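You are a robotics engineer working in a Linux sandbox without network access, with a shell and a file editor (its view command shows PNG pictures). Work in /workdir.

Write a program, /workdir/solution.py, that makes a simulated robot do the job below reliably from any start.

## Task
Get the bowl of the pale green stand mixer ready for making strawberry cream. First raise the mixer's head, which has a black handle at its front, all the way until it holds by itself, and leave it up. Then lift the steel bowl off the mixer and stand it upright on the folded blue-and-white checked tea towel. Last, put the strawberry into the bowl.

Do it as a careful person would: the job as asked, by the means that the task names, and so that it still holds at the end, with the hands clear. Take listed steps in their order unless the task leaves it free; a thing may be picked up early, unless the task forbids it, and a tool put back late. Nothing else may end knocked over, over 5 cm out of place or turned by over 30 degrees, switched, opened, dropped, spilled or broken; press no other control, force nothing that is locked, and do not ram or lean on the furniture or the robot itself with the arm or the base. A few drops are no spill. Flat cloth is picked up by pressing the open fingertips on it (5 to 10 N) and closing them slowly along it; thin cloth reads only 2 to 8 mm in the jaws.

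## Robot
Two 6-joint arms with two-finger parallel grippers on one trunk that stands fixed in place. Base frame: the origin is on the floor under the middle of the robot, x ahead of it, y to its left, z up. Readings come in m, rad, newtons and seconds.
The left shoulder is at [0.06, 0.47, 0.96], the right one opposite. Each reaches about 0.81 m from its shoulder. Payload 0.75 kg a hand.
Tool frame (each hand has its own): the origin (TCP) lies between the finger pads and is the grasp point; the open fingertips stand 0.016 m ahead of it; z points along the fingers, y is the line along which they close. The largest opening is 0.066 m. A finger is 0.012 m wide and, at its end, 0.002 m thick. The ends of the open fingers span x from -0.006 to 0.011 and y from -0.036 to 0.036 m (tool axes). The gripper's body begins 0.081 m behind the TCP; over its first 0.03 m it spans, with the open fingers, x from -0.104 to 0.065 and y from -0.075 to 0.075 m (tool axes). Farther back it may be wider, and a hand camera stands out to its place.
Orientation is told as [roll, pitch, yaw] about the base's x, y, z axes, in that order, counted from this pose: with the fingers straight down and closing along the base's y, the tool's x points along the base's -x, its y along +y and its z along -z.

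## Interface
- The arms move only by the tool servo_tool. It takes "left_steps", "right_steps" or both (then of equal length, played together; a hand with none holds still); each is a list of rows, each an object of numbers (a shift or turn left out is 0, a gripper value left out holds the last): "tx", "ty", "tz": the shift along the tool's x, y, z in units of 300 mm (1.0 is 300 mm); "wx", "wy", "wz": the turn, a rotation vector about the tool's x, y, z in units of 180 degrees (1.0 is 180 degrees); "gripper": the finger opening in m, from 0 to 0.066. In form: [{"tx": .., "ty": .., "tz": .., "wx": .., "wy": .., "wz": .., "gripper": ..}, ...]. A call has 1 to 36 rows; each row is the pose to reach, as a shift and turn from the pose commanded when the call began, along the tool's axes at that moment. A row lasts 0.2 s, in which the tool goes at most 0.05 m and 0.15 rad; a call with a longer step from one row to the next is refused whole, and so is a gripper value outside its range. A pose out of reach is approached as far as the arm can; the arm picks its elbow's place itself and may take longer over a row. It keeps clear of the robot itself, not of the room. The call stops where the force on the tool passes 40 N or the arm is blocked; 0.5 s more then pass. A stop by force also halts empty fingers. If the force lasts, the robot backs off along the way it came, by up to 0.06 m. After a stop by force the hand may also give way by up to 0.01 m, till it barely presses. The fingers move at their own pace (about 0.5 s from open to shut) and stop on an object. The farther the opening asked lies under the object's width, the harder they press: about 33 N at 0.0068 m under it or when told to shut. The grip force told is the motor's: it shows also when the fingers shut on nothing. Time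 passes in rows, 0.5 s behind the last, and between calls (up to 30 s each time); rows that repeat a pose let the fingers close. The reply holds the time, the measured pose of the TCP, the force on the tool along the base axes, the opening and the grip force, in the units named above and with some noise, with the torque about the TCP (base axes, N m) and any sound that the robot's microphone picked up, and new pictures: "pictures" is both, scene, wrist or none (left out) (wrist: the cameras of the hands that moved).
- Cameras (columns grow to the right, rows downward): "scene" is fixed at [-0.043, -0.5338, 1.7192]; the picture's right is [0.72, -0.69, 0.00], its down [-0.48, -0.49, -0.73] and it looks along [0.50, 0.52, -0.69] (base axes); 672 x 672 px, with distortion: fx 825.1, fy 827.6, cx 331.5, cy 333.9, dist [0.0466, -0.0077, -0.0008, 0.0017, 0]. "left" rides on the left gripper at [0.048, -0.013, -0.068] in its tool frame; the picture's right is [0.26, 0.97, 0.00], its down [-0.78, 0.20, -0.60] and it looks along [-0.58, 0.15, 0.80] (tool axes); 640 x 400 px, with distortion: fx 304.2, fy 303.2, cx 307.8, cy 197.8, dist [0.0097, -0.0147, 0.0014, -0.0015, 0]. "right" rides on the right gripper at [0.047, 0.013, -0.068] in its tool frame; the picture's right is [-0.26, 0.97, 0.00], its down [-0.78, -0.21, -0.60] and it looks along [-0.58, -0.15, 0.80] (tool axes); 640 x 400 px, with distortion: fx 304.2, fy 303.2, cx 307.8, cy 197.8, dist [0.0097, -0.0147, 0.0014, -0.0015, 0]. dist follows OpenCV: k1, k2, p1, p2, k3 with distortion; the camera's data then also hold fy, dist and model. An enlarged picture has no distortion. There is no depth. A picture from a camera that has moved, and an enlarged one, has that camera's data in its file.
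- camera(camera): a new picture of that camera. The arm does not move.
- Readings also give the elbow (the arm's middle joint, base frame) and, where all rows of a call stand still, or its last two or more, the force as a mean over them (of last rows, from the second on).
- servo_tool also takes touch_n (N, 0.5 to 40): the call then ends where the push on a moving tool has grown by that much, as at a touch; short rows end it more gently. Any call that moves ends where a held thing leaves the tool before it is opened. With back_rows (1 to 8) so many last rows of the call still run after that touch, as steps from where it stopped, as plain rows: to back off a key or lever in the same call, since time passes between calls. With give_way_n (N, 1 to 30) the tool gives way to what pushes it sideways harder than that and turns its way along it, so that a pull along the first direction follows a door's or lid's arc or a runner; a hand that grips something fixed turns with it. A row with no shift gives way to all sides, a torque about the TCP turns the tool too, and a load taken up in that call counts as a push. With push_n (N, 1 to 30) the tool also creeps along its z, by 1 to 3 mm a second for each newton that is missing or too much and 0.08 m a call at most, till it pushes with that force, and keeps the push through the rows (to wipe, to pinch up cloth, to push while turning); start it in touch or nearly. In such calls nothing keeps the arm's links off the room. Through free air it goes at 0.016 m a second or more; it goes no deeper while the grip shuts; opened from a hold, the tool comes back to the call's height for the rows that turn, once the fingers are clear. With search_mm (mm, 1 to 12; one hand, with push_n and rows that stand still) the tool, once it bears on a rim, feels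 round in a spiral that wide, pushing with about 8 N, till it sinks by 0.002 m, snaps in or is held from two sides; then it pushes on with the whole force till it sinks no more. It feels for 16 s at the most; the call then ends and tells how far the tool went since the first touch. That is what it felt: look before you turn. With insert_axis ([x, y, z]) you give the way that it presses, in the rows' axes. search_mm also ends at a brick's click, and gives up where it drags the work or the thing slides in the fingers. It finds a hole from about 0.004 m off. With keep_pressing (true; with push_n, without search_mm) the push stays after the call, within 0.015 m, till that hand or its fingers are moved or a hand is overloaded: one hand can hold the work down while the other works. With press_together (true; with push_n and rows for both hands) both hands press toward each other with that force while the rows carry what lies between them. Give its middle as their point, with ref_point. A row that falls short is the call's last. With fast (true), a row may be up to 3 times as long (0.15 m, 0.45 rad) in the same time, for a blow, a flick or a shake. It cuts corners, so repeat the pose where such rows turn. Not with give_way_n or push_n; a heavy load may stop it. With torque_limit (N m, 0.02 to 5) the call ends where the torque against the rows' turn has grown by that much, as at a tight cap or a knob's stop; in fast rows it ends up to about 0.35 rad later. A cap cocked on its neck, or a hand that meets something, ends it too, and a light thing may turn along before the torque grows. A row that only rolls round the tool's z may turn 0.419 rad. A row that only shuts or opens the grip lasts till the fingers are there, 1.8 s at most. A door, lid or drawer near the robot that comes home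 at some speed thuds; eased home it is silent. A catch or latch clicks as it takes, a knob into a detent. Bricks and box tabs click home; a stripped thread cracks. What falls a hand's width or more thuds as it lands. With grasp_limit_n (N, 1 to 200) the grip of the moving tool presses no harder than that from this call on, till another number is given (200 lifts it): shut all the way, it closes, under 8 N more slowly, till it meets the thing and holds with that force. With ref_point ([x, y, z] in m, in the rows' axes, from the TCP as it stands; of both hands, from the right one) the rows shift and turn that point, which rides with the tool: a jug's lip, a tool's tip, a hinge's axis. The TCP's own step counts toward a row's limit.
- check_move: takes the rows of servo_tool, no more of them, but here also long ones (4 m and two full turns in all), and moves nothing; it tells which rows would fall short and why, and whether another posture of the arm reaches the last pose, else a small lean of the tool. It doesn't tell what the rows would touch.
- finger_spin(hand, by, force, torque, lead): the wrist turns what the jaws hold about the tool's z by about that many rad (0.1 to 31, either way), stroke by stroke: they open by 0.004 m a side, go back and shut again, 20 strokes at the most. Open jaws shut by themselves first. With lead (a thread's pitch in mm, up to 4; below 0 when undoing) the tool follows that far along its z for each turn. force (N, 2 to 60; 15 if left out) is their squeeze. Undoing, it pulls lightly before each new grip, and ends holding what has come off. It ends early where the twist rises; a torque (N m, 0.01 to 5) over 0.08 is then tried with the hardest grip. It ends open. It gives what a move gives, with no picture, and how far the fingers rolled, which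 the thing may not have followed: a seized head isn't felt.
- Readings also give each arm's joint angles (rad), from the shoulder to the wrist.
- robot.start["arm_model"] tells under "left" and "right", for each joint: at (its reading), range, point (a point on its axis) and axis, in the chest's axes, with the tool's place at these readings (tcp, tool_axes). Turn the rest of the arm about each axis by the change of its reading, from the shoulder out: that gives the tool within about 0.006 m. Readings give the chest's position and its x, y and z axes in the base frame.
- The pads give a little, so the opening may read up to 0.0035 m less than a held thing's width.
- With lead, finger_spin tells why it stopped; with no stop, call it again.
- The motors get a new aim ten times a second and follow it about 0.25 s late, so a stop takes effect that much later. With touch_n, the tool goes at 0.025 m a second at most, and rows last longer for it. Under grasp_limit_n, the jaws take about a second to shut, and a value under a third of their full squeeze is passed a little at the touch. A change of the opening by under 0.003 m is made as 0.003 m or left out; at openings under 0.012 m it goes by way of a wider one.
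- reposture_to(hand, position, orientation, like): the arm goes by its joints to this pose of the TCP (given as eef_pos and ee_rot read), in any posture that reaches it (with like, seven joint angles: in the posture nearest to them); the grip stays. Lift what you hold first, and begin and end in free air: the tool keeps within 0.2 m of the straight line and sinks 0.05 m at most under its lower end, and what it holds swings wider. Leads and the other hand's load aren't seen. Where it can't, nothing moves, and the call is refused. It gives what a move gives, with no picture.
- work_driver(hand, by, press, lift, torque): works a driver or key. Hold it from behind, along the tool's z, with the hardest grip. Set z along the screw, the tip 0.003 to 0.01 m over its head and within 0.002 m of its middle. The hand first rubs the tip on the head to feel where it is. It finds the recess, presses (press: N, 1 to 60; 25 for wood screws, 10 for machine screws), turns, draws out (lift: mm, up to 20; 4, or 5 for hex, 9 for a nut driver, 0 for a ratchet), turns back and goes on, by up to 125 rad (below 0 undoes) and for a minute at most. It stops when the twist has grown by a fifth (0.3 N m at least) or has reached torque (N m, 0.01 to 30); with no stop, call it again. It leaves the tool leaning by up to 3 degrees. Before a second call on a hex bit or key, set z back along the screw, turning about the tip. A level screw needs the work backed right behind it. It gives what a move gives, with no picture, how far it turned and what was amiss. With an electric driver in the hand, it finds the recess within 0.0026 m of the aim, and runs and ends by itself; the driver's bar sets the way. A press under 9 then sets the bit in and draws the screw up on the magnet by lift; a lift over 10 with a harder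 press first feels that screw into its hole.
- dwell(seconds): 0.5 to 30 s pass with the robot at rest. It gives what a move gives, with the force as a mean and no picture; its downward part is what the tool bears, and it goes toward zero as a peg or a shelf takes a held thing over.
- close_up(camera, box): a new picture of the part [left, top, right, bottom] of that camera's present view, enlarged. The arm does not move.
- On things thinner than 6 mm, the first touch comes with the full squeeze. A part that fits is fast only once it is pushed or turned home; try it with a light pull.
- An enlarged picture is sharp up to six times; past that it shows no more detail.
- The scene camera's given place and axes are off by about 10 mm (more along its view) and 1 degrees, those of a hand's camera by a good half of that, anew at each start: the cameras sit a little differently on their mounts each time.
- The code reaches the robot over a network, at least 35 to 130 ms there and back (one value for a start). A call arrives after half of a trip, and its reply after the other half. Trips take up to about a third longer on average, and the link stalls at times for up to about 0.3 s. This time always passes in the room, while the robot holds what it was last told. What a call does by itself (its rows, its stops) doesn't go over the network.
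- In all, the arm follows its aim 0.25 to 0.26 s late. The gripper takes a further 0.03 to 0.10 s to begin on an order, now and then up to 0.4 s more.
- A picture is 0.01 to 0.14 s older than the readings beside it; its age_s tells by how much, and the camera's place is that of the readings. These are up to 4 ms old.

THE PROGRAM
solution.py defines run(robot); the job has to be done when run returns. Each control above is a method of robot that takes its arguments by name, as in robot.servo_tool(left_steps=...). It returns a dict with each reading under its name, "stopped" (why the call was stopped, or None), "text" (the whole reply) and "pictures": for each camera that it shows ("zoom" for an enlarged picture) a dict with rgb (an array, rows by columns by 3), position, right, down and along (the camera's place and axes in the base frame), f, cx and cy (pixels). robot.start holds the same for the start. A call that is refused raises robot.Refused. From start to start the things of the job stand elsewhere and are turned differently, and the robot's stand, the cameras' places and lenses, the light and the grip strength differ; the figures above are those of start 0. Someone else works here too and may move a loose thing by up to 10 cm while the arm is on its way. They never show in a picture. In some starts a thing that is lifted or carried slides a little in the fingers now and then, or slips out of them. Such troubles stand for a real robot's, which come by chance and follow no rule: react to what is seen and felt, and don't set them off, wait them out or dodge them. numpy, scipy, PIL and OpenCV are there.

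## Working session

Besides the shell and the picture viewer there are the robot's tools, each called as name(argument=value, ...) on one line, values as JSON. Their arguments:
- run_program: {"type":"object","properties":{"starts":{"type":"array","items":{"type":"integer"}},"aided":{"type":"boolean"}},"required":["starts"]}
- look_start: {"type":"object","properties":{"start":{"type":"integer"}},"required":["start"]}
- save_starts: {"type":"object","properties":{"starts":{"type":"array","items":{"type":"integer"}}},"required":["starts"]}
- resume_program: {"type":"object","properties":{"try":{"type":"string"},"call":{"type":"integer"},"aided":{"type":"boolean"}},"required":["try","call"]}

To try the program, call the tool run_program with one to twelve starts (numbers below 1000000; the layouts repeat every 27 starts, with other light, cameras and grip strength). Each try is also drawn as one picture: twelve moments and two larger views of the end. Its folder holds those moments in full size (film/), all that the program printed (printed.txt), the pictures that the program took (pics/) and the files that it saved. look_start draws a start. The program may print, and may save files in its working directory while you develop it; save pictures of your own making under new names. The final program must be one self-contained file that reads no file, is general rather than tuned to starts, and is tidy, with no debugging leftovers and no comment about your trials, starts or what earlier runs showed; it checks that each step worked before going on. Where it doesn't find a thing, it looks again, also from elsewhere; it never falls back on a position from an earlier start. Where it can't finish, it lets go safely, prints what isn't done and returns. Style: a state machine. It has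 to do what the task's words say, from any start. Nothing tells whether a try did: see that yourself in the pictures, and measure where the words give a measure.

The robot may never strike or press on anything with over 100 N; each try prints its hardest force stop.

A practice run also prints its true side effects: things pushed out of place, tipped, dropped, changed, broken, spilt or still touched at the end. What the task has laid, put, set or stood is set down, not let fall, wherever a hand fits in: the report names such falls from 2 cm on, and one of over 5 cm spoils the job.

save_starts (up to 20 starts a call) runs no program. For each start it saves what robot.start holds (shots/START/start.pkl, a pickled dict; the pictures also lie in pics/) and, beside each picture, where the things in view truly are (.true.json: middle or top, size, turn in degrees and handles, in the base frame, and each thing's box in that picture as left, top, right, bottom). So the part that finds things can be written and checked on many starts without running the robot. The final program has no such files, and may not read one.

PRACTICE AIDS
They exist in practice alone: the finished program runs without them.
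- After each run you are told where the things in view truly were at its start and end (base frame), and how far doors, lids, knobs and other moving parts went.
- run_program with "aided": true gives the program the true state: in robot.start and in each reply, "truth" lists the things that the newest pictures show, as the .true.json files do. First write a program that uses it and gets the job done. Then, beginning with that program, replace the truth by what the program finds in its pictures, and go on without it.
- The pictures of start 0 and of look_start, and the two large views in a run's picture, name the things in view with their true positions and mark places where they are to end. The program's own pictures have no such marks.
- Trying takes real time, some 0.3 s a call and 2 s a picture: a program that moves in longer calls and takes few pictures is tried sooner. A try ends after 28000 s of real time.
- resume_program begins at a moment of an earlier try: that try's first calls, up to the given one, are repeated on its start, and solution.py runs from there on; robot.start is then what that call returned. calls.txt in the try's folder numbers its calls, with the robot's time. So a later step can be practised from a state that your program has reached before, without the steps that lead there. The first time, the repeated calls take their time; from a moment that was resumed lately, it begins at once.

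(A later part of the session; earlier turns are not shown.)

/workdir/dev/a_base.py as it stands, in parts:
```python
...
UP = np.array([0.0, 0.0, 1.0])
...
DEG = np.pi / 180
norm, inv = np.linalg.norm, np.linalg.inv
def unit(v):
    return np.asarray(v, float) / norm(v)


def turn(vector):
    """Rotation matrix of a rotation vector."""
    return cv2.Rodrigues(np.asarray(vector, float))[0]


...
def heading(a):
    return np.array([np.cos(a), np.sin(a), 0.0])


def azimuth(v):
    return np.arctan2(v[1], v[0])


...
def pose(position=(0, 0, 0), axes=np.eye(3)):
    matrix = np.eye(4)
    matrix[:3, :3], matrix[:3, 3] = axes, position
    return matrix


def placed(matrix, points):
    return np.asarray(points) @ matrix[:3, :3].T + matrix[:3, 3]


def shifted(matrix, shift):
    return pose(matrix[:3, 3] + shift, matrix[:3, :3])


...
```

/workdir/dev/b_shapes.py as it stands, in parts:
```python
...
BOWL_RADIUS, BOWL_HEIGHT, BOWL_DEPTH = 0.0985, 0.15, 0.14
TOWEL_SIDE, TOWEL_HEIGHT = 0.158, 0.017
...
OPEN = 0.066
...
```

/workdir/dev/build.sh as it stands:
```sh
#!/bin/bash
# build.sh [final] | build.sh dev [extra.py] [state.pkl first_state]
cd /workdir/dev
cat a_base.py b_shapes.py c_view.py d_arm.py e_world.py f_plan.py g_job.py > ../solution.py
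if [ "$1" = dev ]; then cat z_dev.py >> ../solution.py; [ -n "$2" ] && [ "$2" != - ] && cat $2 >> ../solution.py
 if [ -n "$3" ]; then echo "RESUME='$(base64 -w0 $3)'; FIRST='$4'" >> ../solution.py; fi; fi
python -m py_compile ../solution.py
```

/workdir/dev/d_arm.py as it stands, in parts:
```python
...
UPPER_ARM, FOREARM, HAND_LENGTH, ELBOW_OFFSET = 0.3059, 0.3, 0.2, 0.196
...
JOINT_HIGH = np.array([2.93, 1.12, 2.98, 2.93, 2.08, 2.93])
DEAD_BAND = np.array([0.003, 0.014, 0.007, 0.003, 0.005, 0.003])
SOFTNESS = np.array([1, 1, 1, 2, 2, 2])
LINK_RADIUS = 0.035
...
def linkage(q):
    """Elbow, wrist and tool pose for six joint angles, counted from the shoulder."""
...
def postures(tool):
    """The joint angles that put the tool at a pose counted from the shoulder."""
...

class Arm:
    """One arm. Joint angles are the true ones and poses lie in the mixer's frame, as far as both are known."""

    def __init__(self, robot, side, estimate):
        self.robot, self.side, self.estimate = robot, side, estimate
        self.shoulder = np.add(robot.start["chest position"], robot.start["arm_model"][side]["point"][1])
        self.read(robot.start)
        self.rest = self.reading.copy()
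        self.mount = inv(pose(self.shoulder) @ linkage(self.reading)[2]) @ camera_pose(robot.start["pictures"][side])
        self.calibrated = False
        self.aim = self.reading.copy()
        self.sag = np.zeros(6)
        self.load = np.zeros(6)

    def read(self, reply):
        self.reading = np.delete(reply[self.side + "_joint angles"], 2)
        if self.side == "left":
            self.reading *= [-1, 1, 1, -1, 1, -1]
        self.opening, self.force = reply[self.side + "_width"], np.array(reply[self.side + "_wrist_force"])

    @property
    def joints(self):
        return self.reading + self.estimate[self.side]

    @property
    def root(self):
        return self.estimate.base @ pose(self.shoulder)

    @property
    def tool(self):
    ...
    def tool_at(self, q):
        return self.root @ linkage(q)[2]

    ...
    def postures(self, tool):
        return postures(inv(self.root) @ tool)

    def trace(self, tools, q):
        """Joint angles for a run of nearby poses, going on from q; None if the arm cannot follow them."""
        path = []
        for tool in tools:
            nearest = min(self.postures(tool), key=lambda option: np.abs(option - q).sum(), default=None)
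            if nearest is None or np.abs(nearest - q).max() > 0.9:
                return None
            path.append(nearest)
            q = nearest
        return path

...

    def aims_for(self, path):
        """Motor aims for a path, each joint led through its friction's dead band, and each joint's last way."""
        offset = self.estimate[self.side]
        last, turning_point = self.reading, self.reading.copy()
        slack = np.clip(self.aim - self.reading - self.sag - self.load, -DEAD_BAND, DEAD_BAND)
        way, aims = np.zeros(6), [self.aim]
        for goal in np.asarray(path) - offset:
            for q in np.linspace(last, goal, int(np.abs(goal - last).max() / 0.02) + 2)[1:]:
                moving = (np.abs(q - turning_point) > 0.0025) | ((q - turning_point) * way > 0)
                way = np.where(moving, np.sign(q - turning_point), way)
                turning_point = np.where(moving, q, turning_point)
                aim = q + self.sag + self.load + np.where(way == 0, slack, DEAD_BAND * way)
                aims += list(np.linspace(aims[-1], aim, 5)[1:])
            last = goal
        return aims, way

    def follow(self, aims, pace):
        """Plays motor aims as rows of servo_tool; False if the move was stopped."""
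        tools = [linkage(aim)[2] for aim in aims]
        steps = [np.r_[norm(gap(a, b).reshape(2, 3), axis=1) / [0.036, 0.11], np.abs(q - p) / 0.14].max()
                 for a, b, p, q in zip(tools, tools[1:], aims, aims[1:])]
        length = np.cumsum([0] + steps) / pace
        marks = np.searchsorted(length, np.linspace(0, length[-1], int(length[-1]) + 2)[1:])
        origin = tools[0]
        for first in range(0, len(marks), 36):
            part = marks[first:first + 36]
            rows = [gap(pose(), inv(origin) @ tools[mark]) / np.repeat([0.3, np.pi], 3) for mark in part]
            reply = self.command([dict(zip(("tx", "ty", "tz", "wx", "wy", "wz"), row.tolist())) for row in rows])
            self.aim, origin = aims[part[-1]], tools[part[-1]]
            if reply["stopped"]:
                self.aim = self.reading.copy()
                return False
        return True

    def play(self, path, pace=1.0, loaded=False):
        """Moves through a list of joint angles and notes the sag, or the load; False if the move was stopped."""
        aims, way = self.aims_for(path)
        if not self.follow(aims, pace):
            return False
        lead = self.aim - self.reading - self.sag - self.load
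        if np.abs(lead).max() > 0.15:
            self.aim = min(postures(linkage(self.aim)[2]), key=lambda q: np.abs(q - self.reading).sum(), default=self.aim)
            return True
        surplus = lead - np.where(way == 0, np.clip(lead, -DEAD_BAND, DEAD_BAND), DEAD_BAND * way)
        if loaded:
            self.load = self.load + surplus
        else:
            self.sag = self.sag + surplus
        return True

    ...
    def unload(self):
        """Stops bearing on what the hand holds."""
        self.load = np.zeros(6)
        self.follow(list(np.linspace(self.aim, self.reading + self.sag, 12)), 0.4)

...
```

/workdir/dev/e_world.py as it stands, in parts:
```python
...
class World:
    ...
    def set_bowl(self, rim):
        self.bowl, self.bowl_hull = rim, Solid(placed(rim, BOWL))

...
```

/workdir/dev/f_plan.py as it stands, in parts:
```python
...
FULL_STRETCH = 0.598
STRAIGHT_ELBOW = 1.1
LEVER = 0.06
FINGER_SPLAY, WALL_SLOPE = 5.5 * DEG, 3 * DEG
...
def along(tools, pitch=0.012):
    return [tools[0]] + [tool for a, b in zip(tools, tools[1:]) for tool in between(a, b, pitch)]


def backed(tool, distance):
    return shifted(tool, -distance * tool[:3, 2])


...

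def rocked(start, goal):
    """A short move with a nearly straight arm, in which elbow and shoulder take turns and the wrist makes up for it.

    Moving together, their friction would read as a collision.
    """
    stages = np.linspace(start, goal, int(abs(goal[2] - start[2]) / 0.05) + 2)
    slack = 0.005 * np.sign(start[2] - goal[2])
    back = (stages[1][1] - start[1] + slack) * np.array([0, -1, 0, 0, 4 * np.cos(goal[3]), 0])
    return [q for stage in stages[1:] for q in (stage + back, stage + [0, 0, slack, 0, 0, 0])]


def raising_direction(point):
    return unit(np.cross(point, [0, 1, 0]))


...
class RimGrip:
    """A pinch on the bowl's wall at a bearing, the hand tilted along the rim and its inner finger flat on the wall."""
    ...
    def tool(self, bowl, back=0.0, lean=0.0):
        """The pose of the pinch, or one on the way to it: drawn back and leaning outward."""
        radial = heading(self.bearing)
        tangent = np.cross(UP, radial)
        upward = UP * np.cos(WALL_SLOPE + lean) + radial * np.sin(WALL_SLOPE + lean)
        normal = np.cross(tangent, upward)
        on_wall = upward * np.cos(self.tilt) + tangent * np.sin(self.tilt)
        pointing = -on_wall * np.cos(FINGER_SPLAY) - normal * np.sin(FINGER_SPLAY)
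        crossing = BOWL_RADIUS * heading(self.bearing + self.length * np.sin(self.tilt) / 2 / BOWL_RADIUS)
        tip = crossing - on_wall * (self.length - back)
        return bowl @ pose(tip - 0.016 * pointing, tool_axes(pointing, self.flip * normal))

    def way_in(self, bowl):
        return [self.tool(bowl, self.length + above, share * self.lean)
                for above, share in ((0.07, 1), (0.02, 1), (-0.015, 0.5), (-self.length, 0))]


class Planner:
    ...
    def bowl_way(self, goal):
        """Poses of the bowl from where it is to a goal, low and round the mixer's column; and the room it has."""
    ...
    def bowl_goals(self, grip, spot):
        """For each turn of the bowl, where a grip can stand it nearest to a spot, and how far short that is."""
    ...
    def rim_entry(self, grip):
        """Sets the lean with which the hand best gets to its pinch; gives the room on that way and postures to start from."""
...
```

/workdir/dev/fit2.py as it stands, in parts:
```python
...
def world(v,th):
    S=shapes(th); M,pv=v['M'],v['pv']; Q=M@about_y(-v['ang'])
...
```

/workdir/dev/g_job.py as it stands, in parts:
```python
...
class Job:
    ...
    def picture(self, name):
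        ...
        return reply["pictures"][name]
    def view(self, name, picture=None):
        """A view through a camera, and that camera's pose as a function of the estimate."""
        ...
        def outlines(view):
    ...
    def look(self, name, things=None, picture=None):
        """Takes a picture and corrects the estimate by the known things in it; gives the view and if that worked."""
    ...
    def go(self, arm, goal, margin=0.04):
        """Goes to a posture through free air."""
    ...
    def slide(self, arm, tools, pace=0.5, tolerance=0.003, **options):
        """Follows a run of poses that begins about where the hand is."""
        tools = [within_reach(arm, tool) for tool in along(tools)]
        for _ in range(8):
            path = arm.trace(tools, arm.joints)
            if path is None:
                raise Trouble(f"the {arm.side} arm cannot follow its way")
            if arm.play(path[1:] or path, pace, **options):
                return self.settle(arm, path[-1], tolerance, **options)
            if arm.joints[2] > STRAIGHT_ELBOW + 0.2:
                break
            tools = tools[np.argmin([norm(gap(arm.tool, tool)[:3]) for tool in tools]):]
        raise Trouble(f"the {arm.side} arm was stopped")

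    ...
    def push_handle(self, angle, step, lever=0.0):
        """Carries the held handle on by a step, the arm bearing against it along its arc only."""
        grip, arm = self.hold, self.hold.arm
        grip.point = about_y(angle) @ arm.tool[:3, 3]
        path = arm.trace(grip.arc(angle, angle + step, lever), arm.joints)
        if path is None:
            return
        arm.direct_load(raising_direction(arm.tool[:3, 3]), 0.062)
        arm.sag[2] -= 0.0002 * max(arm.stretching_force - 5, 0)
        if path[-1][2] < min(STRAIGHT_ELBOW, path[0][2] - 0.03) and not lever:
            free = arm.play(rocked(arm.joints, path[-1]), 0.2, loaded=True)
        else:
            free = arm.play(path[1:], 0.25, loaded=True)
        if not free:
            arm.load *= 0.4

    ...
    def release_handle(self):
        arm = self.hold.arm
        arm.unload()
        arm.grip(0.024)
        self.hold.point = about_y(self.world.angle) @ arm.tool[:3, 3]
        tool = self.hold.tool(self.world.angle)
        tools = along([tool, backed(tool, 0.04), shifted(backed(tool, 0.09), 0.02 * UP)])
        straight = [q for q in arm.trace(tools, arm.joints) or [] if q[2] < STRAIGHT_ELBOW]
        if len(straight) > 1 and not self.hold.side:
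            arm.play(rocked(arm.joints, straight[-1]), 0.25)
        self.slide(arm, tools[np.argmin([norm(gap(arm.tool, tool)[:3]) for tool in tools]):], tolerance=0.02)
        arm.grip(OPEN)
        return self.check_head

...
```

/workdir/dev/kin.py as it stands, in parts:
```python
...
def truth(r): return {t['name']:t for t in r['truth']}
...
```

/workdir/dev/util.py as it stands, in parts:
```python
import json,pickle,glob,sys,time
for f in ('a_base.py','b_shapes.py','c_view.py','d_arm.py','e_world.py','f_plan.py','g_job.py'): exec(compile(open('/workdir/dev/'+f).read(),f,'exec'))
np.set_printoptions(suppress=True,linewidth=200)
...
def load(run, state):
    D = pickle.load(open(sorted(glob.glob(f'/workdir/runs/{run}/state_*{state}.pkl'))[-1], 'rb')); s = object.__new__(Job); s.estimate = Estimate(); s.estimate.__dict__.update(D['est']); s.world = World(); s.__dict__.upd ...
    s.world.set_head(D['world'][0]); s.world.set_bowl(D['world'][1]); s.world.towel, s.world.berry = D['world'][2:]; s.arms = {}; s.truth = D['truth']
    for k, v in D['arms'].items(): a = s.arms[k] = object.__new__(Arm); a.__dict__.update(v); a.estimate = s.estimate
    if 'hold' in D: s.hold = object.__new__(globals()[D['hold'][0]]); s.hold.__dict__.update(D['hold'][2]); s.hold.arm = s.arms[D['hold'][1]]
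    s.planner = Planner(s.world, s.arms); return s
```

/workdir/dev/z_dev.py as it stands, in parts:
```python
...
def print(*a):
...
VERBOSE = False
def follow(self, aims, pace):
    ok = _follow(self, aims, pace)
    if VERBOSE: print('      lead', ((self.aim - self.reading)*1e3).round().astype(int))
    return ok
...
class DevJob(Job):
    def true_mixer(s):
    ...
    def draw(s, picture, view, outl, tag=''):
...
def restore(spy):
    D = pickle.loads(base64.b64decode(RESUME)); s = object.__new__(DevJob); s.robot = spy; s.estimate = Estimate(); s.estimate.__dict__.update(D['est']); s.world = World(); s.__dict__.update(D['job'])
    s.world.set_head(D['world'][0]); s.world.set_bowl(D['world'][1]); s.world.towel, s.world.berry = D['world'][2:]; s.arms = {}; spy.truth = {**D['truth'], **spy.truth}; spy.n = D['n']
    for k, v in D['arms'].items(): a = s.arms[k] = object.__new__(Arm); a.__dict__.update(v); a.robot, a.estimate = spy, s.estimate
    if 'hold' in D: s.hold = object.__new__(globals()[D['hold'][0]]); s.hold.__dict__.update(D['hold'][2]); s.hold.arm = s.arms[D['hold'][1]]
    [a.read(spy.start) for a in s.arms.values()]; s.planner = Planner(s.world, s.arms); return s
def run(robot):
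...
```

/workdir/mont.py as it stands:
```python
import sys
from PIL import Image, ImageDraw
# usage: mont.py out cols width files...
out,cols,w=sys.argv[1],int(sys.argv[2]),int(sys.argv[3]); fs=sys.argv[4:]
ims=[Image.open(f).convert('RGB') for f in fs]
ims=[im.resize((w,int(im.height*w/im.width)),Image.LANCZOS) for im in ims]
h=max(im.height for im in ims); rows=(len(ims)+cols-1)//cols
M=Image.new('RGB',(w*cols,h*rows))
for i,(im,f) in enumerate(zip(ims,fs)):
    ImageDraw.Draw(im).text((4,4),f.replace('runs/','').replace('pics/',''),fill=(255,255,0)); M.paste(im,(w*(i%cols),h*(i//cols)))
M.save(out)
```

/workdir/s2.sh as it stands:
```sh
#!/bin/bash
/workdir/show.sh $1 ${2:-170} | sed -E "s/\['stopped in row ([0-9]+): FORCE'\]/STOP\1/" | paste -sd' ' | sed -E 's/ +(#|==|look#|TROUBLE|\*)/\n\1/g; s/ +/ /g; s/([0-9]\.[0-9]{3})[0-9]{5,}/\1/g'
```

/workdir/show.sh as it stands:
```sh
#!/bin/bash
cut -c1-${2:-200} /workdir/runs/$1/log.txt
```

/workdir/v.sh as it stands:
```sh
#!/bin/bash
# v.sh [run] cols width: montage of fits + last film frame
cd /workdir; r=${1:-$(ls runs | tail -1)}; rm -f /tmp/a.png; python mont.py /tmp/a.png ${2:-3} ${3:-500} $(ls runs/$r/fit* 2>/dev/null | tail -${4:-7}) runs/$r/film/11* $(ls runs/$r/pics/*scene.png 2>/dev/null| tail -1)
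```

```bash
cd /workdir/dev; python - <<'E'
s=open('d_arm.py').read()
s=s.replace("DEAD_BAND = np.array([0.003, 0.014, 0.007, 0.003, 0.005, 0.003])\n","STRAIGHT_ELBOW, STRAIGHT_ELBOW_LADEN = 1.1, 1.55\n")
s=s.replace('''class Arm:
''','''def nearest_posture(tool, q):
    return min(postures(tool), key=lambda option: np.abs(option - q).sum(), default=None)


def droop(q):
    """How far each motor's aim lies from its joint when the empty arm rests."""
    return np.array([0, 0.0126 - 0.07 * norm(linkage(q)[1][:2]), 0.003, 0, -0.006, 0])


def in_strokes(path, straight, hold_tip):
    """A path in which a nearly straight arm turns shoulder and elbow only both up or both down.

    Turning against each other, their friction would read as a collision. The wrist keeps the hand's
    orientation through the strokes, or with hold_tip its place.
    """
    def bent_to(q, pair):
        wrist, tool = linkage(np.r_[q[0], pair, q[3:]])[1], linkage(q)[2]
        axes = tool[:3, :3]
        if hold_tip:
            axes = turn(np.cross(axes[:, 2], unit(tool[:3, 3] - wrist))) @ axes
        posture = nearest_posture(pose(wrist + axes[:, 2] * HAND_LENGTH, axes), q)
        return posture if posture is not None and np.abs(posture - q).max() < 0.3 else np.r_[q[0], pair, q[3:]]

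    fine = [q for a, b in zip(path, path[1:]) for q in np.linspace(a, b, int(np.abs(b - a).max() / 0.015) + 2)[1:]]
    result, last = [path[0]], path[0]
    for k, q in enumerate(fine, 1):
        if q[2] > straight:
            result.append(q)
        elif k == len(fine) or (np.abs(q - last) > [0.06, 0.03, 0.05, 0.15, 0.15, 0.15]).any():
            pair = result[-1][1:3]
            rising, sinking = (q[1:3] - pair).min() < -0.007, (q[1:3] - pair).max() > 0.007
            if rising:
                pair = np.minimum(q[1:3], pair - 0.005)
                result.append(bent_to((last + q) / 2 if sinking else q, pair))
            if sinking or not rising:
                result.append(bent_to(q, np.maximum(q[1:3], pair + 0.005) if sinking else pair))
        else:
            continue
        last = q
    return result


class Arm:
''')
s=s.replace('''        self.aim = self.reading.copy()
        self.sag = np.zeros(6)
        self.load = np.zeros(6)
''','''        self.aim = self.reading + droop(self.reading)
        self.sag, self.load = np.zeros(6), np.zeros(6)
        self.straight = STRAIGHT_ELBOW
''')
s=s.replace('''            nearest = min(self.postures(tool), key=lambda option: np.abs(option - q).sum(), default=None)
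''','''            nearest = nearest_posture(inv(self.root) @ tool, q)
''')
a=s.index('    def aims_for('); b=s.index('    def follow(')
s=s[:a]+'''    def resting_aim(self, q):
        return q + droop(q) + self.sag + self.load

    def dead_band(self, q):
        """How much more or less a motor has to be asked for before its joint slides."""
        shoulder = 0.004 + 0.034 * norm(linkage(q)[1][:2]) + 0.2 * min(abs(self.load[1]), 0.04)
        return np.array([0.003, shoulder, 0.008, 0.003, 0.005, 0.003])

    def aims_for(self, path):
        """Motor aims for a path of readings, each joint led through its dead band, and each joint's last way."""
        turning_point, band = self.reading, self.dead_band(self.reading)
        slack = np.clip(self.aim - self.resting_aim(self.reading), -band, band)
        way, aims = np.zeros(6), [self.aim]
        for last, goal in zip(path, path[1:]):
            for q in np.linspace(last, goal, int(np.abs(goal - last).max() / 0.02) + 2)[1:]:
                moving = (np.abs(q - turning_point) > 0.0025) | ((q - turning_point) * way > 0)
                way = np.where(moving, np.sign(q - turning_point), way)
                turning_point = np.where(moving, q, turning_point)
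                if q[2] < self.straight and moving[1] != moving[2]:
                    way[1:3] = way[1] if moving[1] else way[2]
                aim = self.resting_aim(q) + np.where(way == 0, slack, self.dead_band(q) * way)
                aims += list(np.linspace(aims[-1], aim, 5)[1:])
        return aims, way

'''+s[b:]
s=s.replace('''        length = np.cumsum([0] + steps) / pace
''','''        paces = [min(pace, 0.4) if aim[2] < self.straight else pace for aim in aims[1:]]
        length = np.cumsum(np.r_[0, np.divide(steps, paces)])
''')
a=s.index('    def play('); b=s.index('    @property\n    def stretching_force')
s=s[:a]+'''    def play(self, path, pace=1.0, loaded=False, hold_tip=False):
        """Moves through a list of joint angles and notes the sag, or the load; False if the move was stopped."""
        readings = [self.reading] + [q - self.estimate[self.side] for q in path]
        aims, way = self.aims_for(in_strokes(readings, self.straight, hold_tip))
        if not self.follow(aims, pace):
            return False
        lead, band = self.aim - self.resting_aim(self.reading), self.dead_band(self.reading)
        if np.abs(lead).max() > 0.15:
            other = nearest_posture(linkage(self.aim)[2], self.reading)
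            self.aim = self.aim if other is None else other
            return True
        surplus = lead - np.where(way == 0, np.clip(lead, -band, band), band * way)
        if loaded:
            self.load = self.load + surplus
        else:
            self.sag = self.sag + surplus
        return True

    def rates(self, direction, point=(0, 0, 0)):
        """How fast each joint carries a point of the hand in a direction."""
        return np.array([(placed(self.tool_at(self.joints + d), point) - placed(self.tool, point)) @ direction
                         for d in np.eye(6) * 1e-4]) * 1e4

    def direct_load(self, direction, most):
        """Turns the lead that bears a load into one that presses in that direction only, and no longer than most."""
        rates = self.rates(direction)
        length = min(rates @ self.load, most - rates @ (self.sag + droop(self.reading)))
        self.load = SOFTNESS * rates * length / (rates @ (SOFTNESS * rates))

'''+s[b:]
s=s.replace("self.follow(list(np.linspace(self.aim, self.reading + self.sag, 12)), 0.4)","self.follow(list(np.linspace(self.aim, self.resting_aim(self.reading), 12)), 0.4)")
open('d_arm.py','w').write(s)

s=open('f_plan.py').read()
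a=s.index('def rocked('); b=s.index('def raising_direction')
s=s[:a]+s[b:]
s=s.replace("STRAIGHT_ELBOW = 1.1\n","")
s=s.replace('''        crossing = BOWL_RADIUS * heading(self.bearing + self.length * np.sin(self.tilt) / 2 / BOWL_RADIUS)
''','''        crossing = BOWL_RADIUS * radial + tangent * (self.length - 0.008) * np.sin(self.tilt)
''')
open('f_plan.py','w').write(s)

s=open('g_job.py').read()
s=s.replace('''        if path[-1][2] < min(STRAIGHT_ELBOW, path[0][2] - 0.03) and not lever:
            free = arm.play(rocked(arm.joints, path[-1]), 0.2, loaded=True)
        else:
            free = arm.play(path[1:], 0.25, loaded=True)
        if not free:
''','''        if not arm.play(path[1:], 0.25, loaded=True, hold_tip=True):
''')
a=s.index('        tools = along([tool, backed(tool, 0.04)'); b=s.index('        arm.grip(OPEN)\n        return self.check_head')
s=s[:a]+'''        self.slide(arm, [tool, backed(tool, 0.04), shifted(backed(tool, 0.09), 0.02 * UP)], 0.3, 0.02, hold_tip=True)
'''+s[b:]
s=s.replace("if arm.joints[2] > STRAIGHT_ELBOW + 0.2:","if arm.joints[2] > arm.straight:")
open('g_job.py','w').write(s)

s=open('z_dev.py').read()
s=s.replace("    [a.read(spy.start) for a in s.arms.values()]","    for a in s.arms.values():\n        if not hasattr(a, 'straight'): a.straight = STRAIGHT_ELBOW; a.sag = a.sag - droop(a.reading)\n    [a.read(spy.start) for a in s.arms.values()]")
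open('z_dev.py','w').write(s)
s=open('util.py').read()
s=s.replace("a.__dict__.update(v); a.estimate = s.estimate","a.__dict__.update(v); a.estimate = s.estimate; a.straight = STRAIGHT_ELBOW")
open('util.py','w').write(s)
E
cat > x5.py <<'E'
def tb(self, tag=''):
    b = self.robot.truth['mixer bowl']; M = self.true_mixer(); print('* bowl', tag, (placed(inv(M), b['centre'])*1e3).round(), 'tilt', b.get('tilt'), 'yaw', b.get('yaw'), 'load', (self.hold.arm.load*1e3).round())
def grasp_bowl(self):
    spot = self.world.towel[:3, 3] + UP * (TOWEL_HEIGHT + BOWL_HEIGHT)
    arm = self.arms['right']; grip = RimGrip(arm, 35*DEG, -50*DEG, 1)
    goal = min(self.planner.bowl_goals(grip, spot), key=lambda o: o[2])[0]
    room, starts = self.planner.rim_entry(grip); start = max(starts, key=lambda q: q[4])
    print('grip', room, grip.lean/DEG, goal[:3, 3], spot, azimuth(goal[:3, 0])/DEG)
    self.hold = grip; self.goal = goal
    self.go(arm, start)
    self.look(arm.side)
    way = grip.way_in(self.world.bowl)
    self.slide(arm, way[:2])
    self.look(arm.side, ("rim",))
    arm.grip(0.036)
    self.slide(arm, way[1:], pace=0.4); tb(self, 'in')
    arm.grip(0.0); tb(self, 'gripped')
    return self.lift_bowl
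def lift_bowl(self):
    grip, arm = self.hold, self.hold.arm
    arm.straight = STRAIGHT_ELBOW_LADEN
    way, _ = self.planner.bowl_way(self.goal)
    for k in range(4):
        self.slide(arm, [grip.tool(way[0])], pace=0.3, tolerance=1, loaded=True); tb(self, 'lifted')
    self.world.set_bowl(way[0]); self.draw(self.picture(arm.side), self.view(arm.side, self.pic)[0], self.world.outlines('rim', 'foot')(self.view(arm.side, self.pic)[0]))
    for k in range(2): self.robot.dwell(seconds=3); tb(self, 'dwell')
    for a in range(0, len(way) - 1, 3):
        self.slide(arm, [grip.tool(b) for b in way[a:a + 4]], pace=0.4, tolerance=1, loaded=True); tb(self, 'carried')
    self.picture('scene')
DevJob.grasp_bowl = grasp_bowl; DevJob.lift_bowl = lift_bowl; VERBOSE = True
E
./build.sh dev x5.py ../runs/022_start15/state_039_check_head.pkl grasp_bowl
```

```text
(no output)
```

resume_program(try="022_start15", call=39, aided=true)

```text
start 15: the program ran to its end; ended at 156 s after 24 calls; force stops 1, the hardest at 40 N; side effects: mixer bowl is still touched; mixer bowl does not stay where it was left; picture: runs/026_start15/film.png
truly, at the start (base frame, m): stand mixer head middle [0.708, -0.056, 1.036], turned to -0.0 degrees (shut 0.0, open 50.0); mixer bowl middle [0.663, -0.126, 0.866], turned -45.0 degrees; folded tea towel middle [0.58, 0.127, 0.758], turned -45.0 degrees; hulled strawberry middle [0.486, 0.025, 0.768], turned -37.0 degrees
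truly, at the end (base frame, m): stand mixer head middle [0.764, 0.001, 1.11], turned to 47.4 degrees (shut 0.0, open 50.0); mixer bowl middle [0.569, 0.103, 0.882], turned -16.0 degrees; folded tea towel middle [0.58, 0.127, 0.758], turned -45.0 degrees; hulled strawberry middle [0.486, 0.025, 0.768], turned -37.0 degrees; stand mixer beater middle [0.645, -0.119, 1.065], turned to 0.1 degrees (shut 0.0, open 180.0); stand mixer middle [0.7, -0.064, 0.862], turned -45.0 degrees; stand mixer cord middle [0.895, 0.033, 0.757]; dining table middle [0.776, -0.143, 0.375], turned -42.0 degrees
truly, parts that move: stand mixer head turns from 0 (shut) to 50 (open) degrees: -0 at the start, -0 to 47.4 on the way, 47.4 at the end; stand mixer beater turns from 0 (shut) to 180 (open) degrees: 0 at the start, 0 to 0.1 on the way, 0.1 at the end
```

```bash
cd /workdir; r=$(ls runs | tail -1); ./s2.sh $r | head -70; ./v.sh
```

```text
== grasp_bowl call 39 cpu 0 {'head': 47.4, 'bowl': [0.664, -0.126, 0.866, 0], 'strawberry': [0.486, 0.025, 0.768, 0]} grip 0.013 0.0 [ 0.098 -0.2195627 -0.066 ] [ 0.087 -0.2192836 -0.066 ] 14.999
#40 t=99 r rows=23 F=[2.3, 2.2, 5.3] w=0.0659 g=0.0 p [345 -18 17] q [ 0.72 0.32 1.64 -0.96 0.68 -1.64] lead [ -4 17 7 9 6 -17]
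look#41 right True head:0/0 handle:0/0 rim:42/50 foot:10/20 shift [-1. 2.3 2.9] [ 0.3 0.7 -0.6] |z| 1.3 mixer err [-3. 12. -8. 12.]
#42 t=101 r rows=4 F=[-15.1, -9.3, 1.3] w=0.0659 g=0.1 p [320 10 -19] q [ 0.65 0.44 1.56 -0.98 0.6 -1.67] lead [ -5 15 -11 19 1 -30]
look#43 right False rim:16/25 shift [0. 0. 0.] [0. 0. 0.] |z| 0.5 mixer err [-3. 12. -8. 12.]
#44 t=102 r rows=3 F=[-12.9, -7.0, 0.2] w=0.0359 g=0.1 p [320 11 -19] q [ 0.65 0.44 1.56 -0.98 0.59 -1.68]
#45 t=104 r rows=5 F=[-17.0, -8.9, 3.5] w=0.0362 g=0.0 p [288 52 -58] q [ 0.58 0.62 1.39 -0.96 0.54 -1.72] lead [ -4 16 1 11 -4 -15]
#46 t=105 r rows=1 F=[5.0, 5.3, 5.3] w=0.0362 g=0.5 p [289 52 -64] q [ 0.58 0.62 1.4 -0.96 0.52 -1.71] lead [-1 14 17 -2 7 -2]
* bowl in [ 207. 18. -116.] tilt 1 yaw -45.0 load [0. 0. 0. 0. 0. 0.]
#47 t=106 r rows=3 F=[1.2, 1.4, 5.6] w=0.0046 g=32.7 p [291 55 -67] q [ 0.57 0.63 1.4 -0.98 0.52 -1.72]
* bowl gripped [ 213. 5. -113.] tilt 6 yaw -34.0 load [0. 0. 0. 0. 0. 0.]
== lift_bowl call 47 cpu 2 {'head': 47.4, 'bowl': [0.649, -0.122, 0.869, 6], 'strawberry': [0.486, 0.025, 0.768, 0]}
#48 t=108 r rows=5 F=[0.2, -2.1, -14.3] w=0.0049 g=33.5 p [294 54 -62] q [ 0.58 0.62 1.39 -0.91 0.57 -1.8 ] lead [ 4 -50 -8 9 8 9]
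* bowl lifted [ 218. 5. -114.] tilt 3 yaw -34.0 load [ 2. -25. -9. 4. -9. 17.]
#49 t=109 r rows=3 F=[3.2, 0.7, -15.0] w=0.0062 g=33.1 p [291 52 -45] q [ 0.58 0.59 1.38 -0.91 0.56 -1.78] lead [ 4 -56 -13 11 -2 16]
* bowl lifted [ 220. 5. -106.] tilt 7 yaw -31.0 load [ 3. -26. -14. 6. -9. 17.]
#50 t=110 r rows=1 F=[7.0, 3.5, -13.8] w=0.0062 g=33.2 p [289 51 -42] q [ 0.58 0.59 1.38 -0.92 0.56 -1.77] lead [ 3 -54 -11 8 -3 16]
* bowl lifted [ 218. 6. -103.] tilt 7 yaw -31.0 load [ 3. -26. -14. 9. -10. 18.]
#51 t=111 r rows=1 F=[-1.1, -1.5, -16.2] w=0.0062 g=33.2 p [289 50 -43] q [ 0.58 0.59 1.38 -0.9 0.56 -1.78] lead [ 1 -54 -9 7 -1 12]
* bowl lifted [ 218. 4. -103.] tilt 7 yaw -31.0 load [ 3. -26. -14. 3. -10. 19.]
* bowl dwell [ 216. 4. -100.] tilt 7 yaw -31.0 load [ 3. -26. -14. 3. -10. 19.]
* bowl dwell [216. 4. -97.] tilt 7 yaw -31.0 load [ 3. -26. -14. 3. -10. 19.]
#55 t=122 r rows=17 F=[6.8, 4.8, -14.1] w=0.0065 g=32.5 p [284 -28 -37] q [ 0.73 0.55 1.44 -0.97 0.62 -1.66] lead [ 5 -55 -7 10 7 11]
* bowl carried [215. -76. -98.] tilt 8 yaw -28.0 load [ 3. -26. -8. 5. -9. 19.]
#56 t=125 r rows=11 F=[3.2, 3.9, -16.2] w=0.0065 g=33.0 p [ 284 -109 -41] q [ 0.89 0.54 1.46 -1.01 0.7 -1.57] lead [ 1 -53 -10 13 -1 18]
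* bowl carried [ 219. -161. -104.] tilt 8 yaw -25.0 load [ -0. -24. -11. 14. -18. 19.]
#57 t=133 r rows=36 F=[-13.5, -15.5, -9.6] w=0.0065 g=32.5 p [ 237 -140 -24] q [ 0.92 0.66 1.2 -0.86 0.74 -1.77]
#58 t=136 r rows=11 F=[-12.2, -14.4, -1.7] w=0.0065 g=33.3 p [ 227 -141 -50] q [ 0.92 0.73 1.15 -0.87 0.73 -1.77] lead [-4 -8 -6 18 -9 15]
* bowl carried [ 168. -197. -113.] tilt 9 yaw -20.0 load [ 0. -27. -23. 20. -15. 17.]
#59 t=144 r rows=36 F=[-13.1, -14.9, -7.3] w=0.0065 g=33.0 p [ 195 -144 -29] q [ 0.91 0.82 0.93 -0.75 0.78 -1.93]
#60 t=152 r rows=36 F=[-23.7, -27.8, -7.1] w=0.0065 g=33.1 p [ 172 -147 -32] q [ 0.9 0.94 0.71 -0.67 0.83 -2.06]
#61 t=155 r rows=17 F=[5.1, 5.4, -0.1] w=0.0065 g=32.8 STOP12 p [ 168 -147 -38] q [ 0.9 0.97 0.65 -0.64 0.85 -2.11] lead [0 0 0 0 0 0]
#62 t=156 r rows=2 F=[-7.7, -9.4, -1.3] w=0.0065 g=32.4 p [ 167 -149 -39] q [ 0.9 0.98 0.65 -0.64 0.84 -2.08] lead [ 2 1 -1 -1 -9 19]
* bowl carried [ 110. -211. -100.] tilt 8 yaw -16.0 load [ 0. -17. -18. 1. -16. 21.]
```

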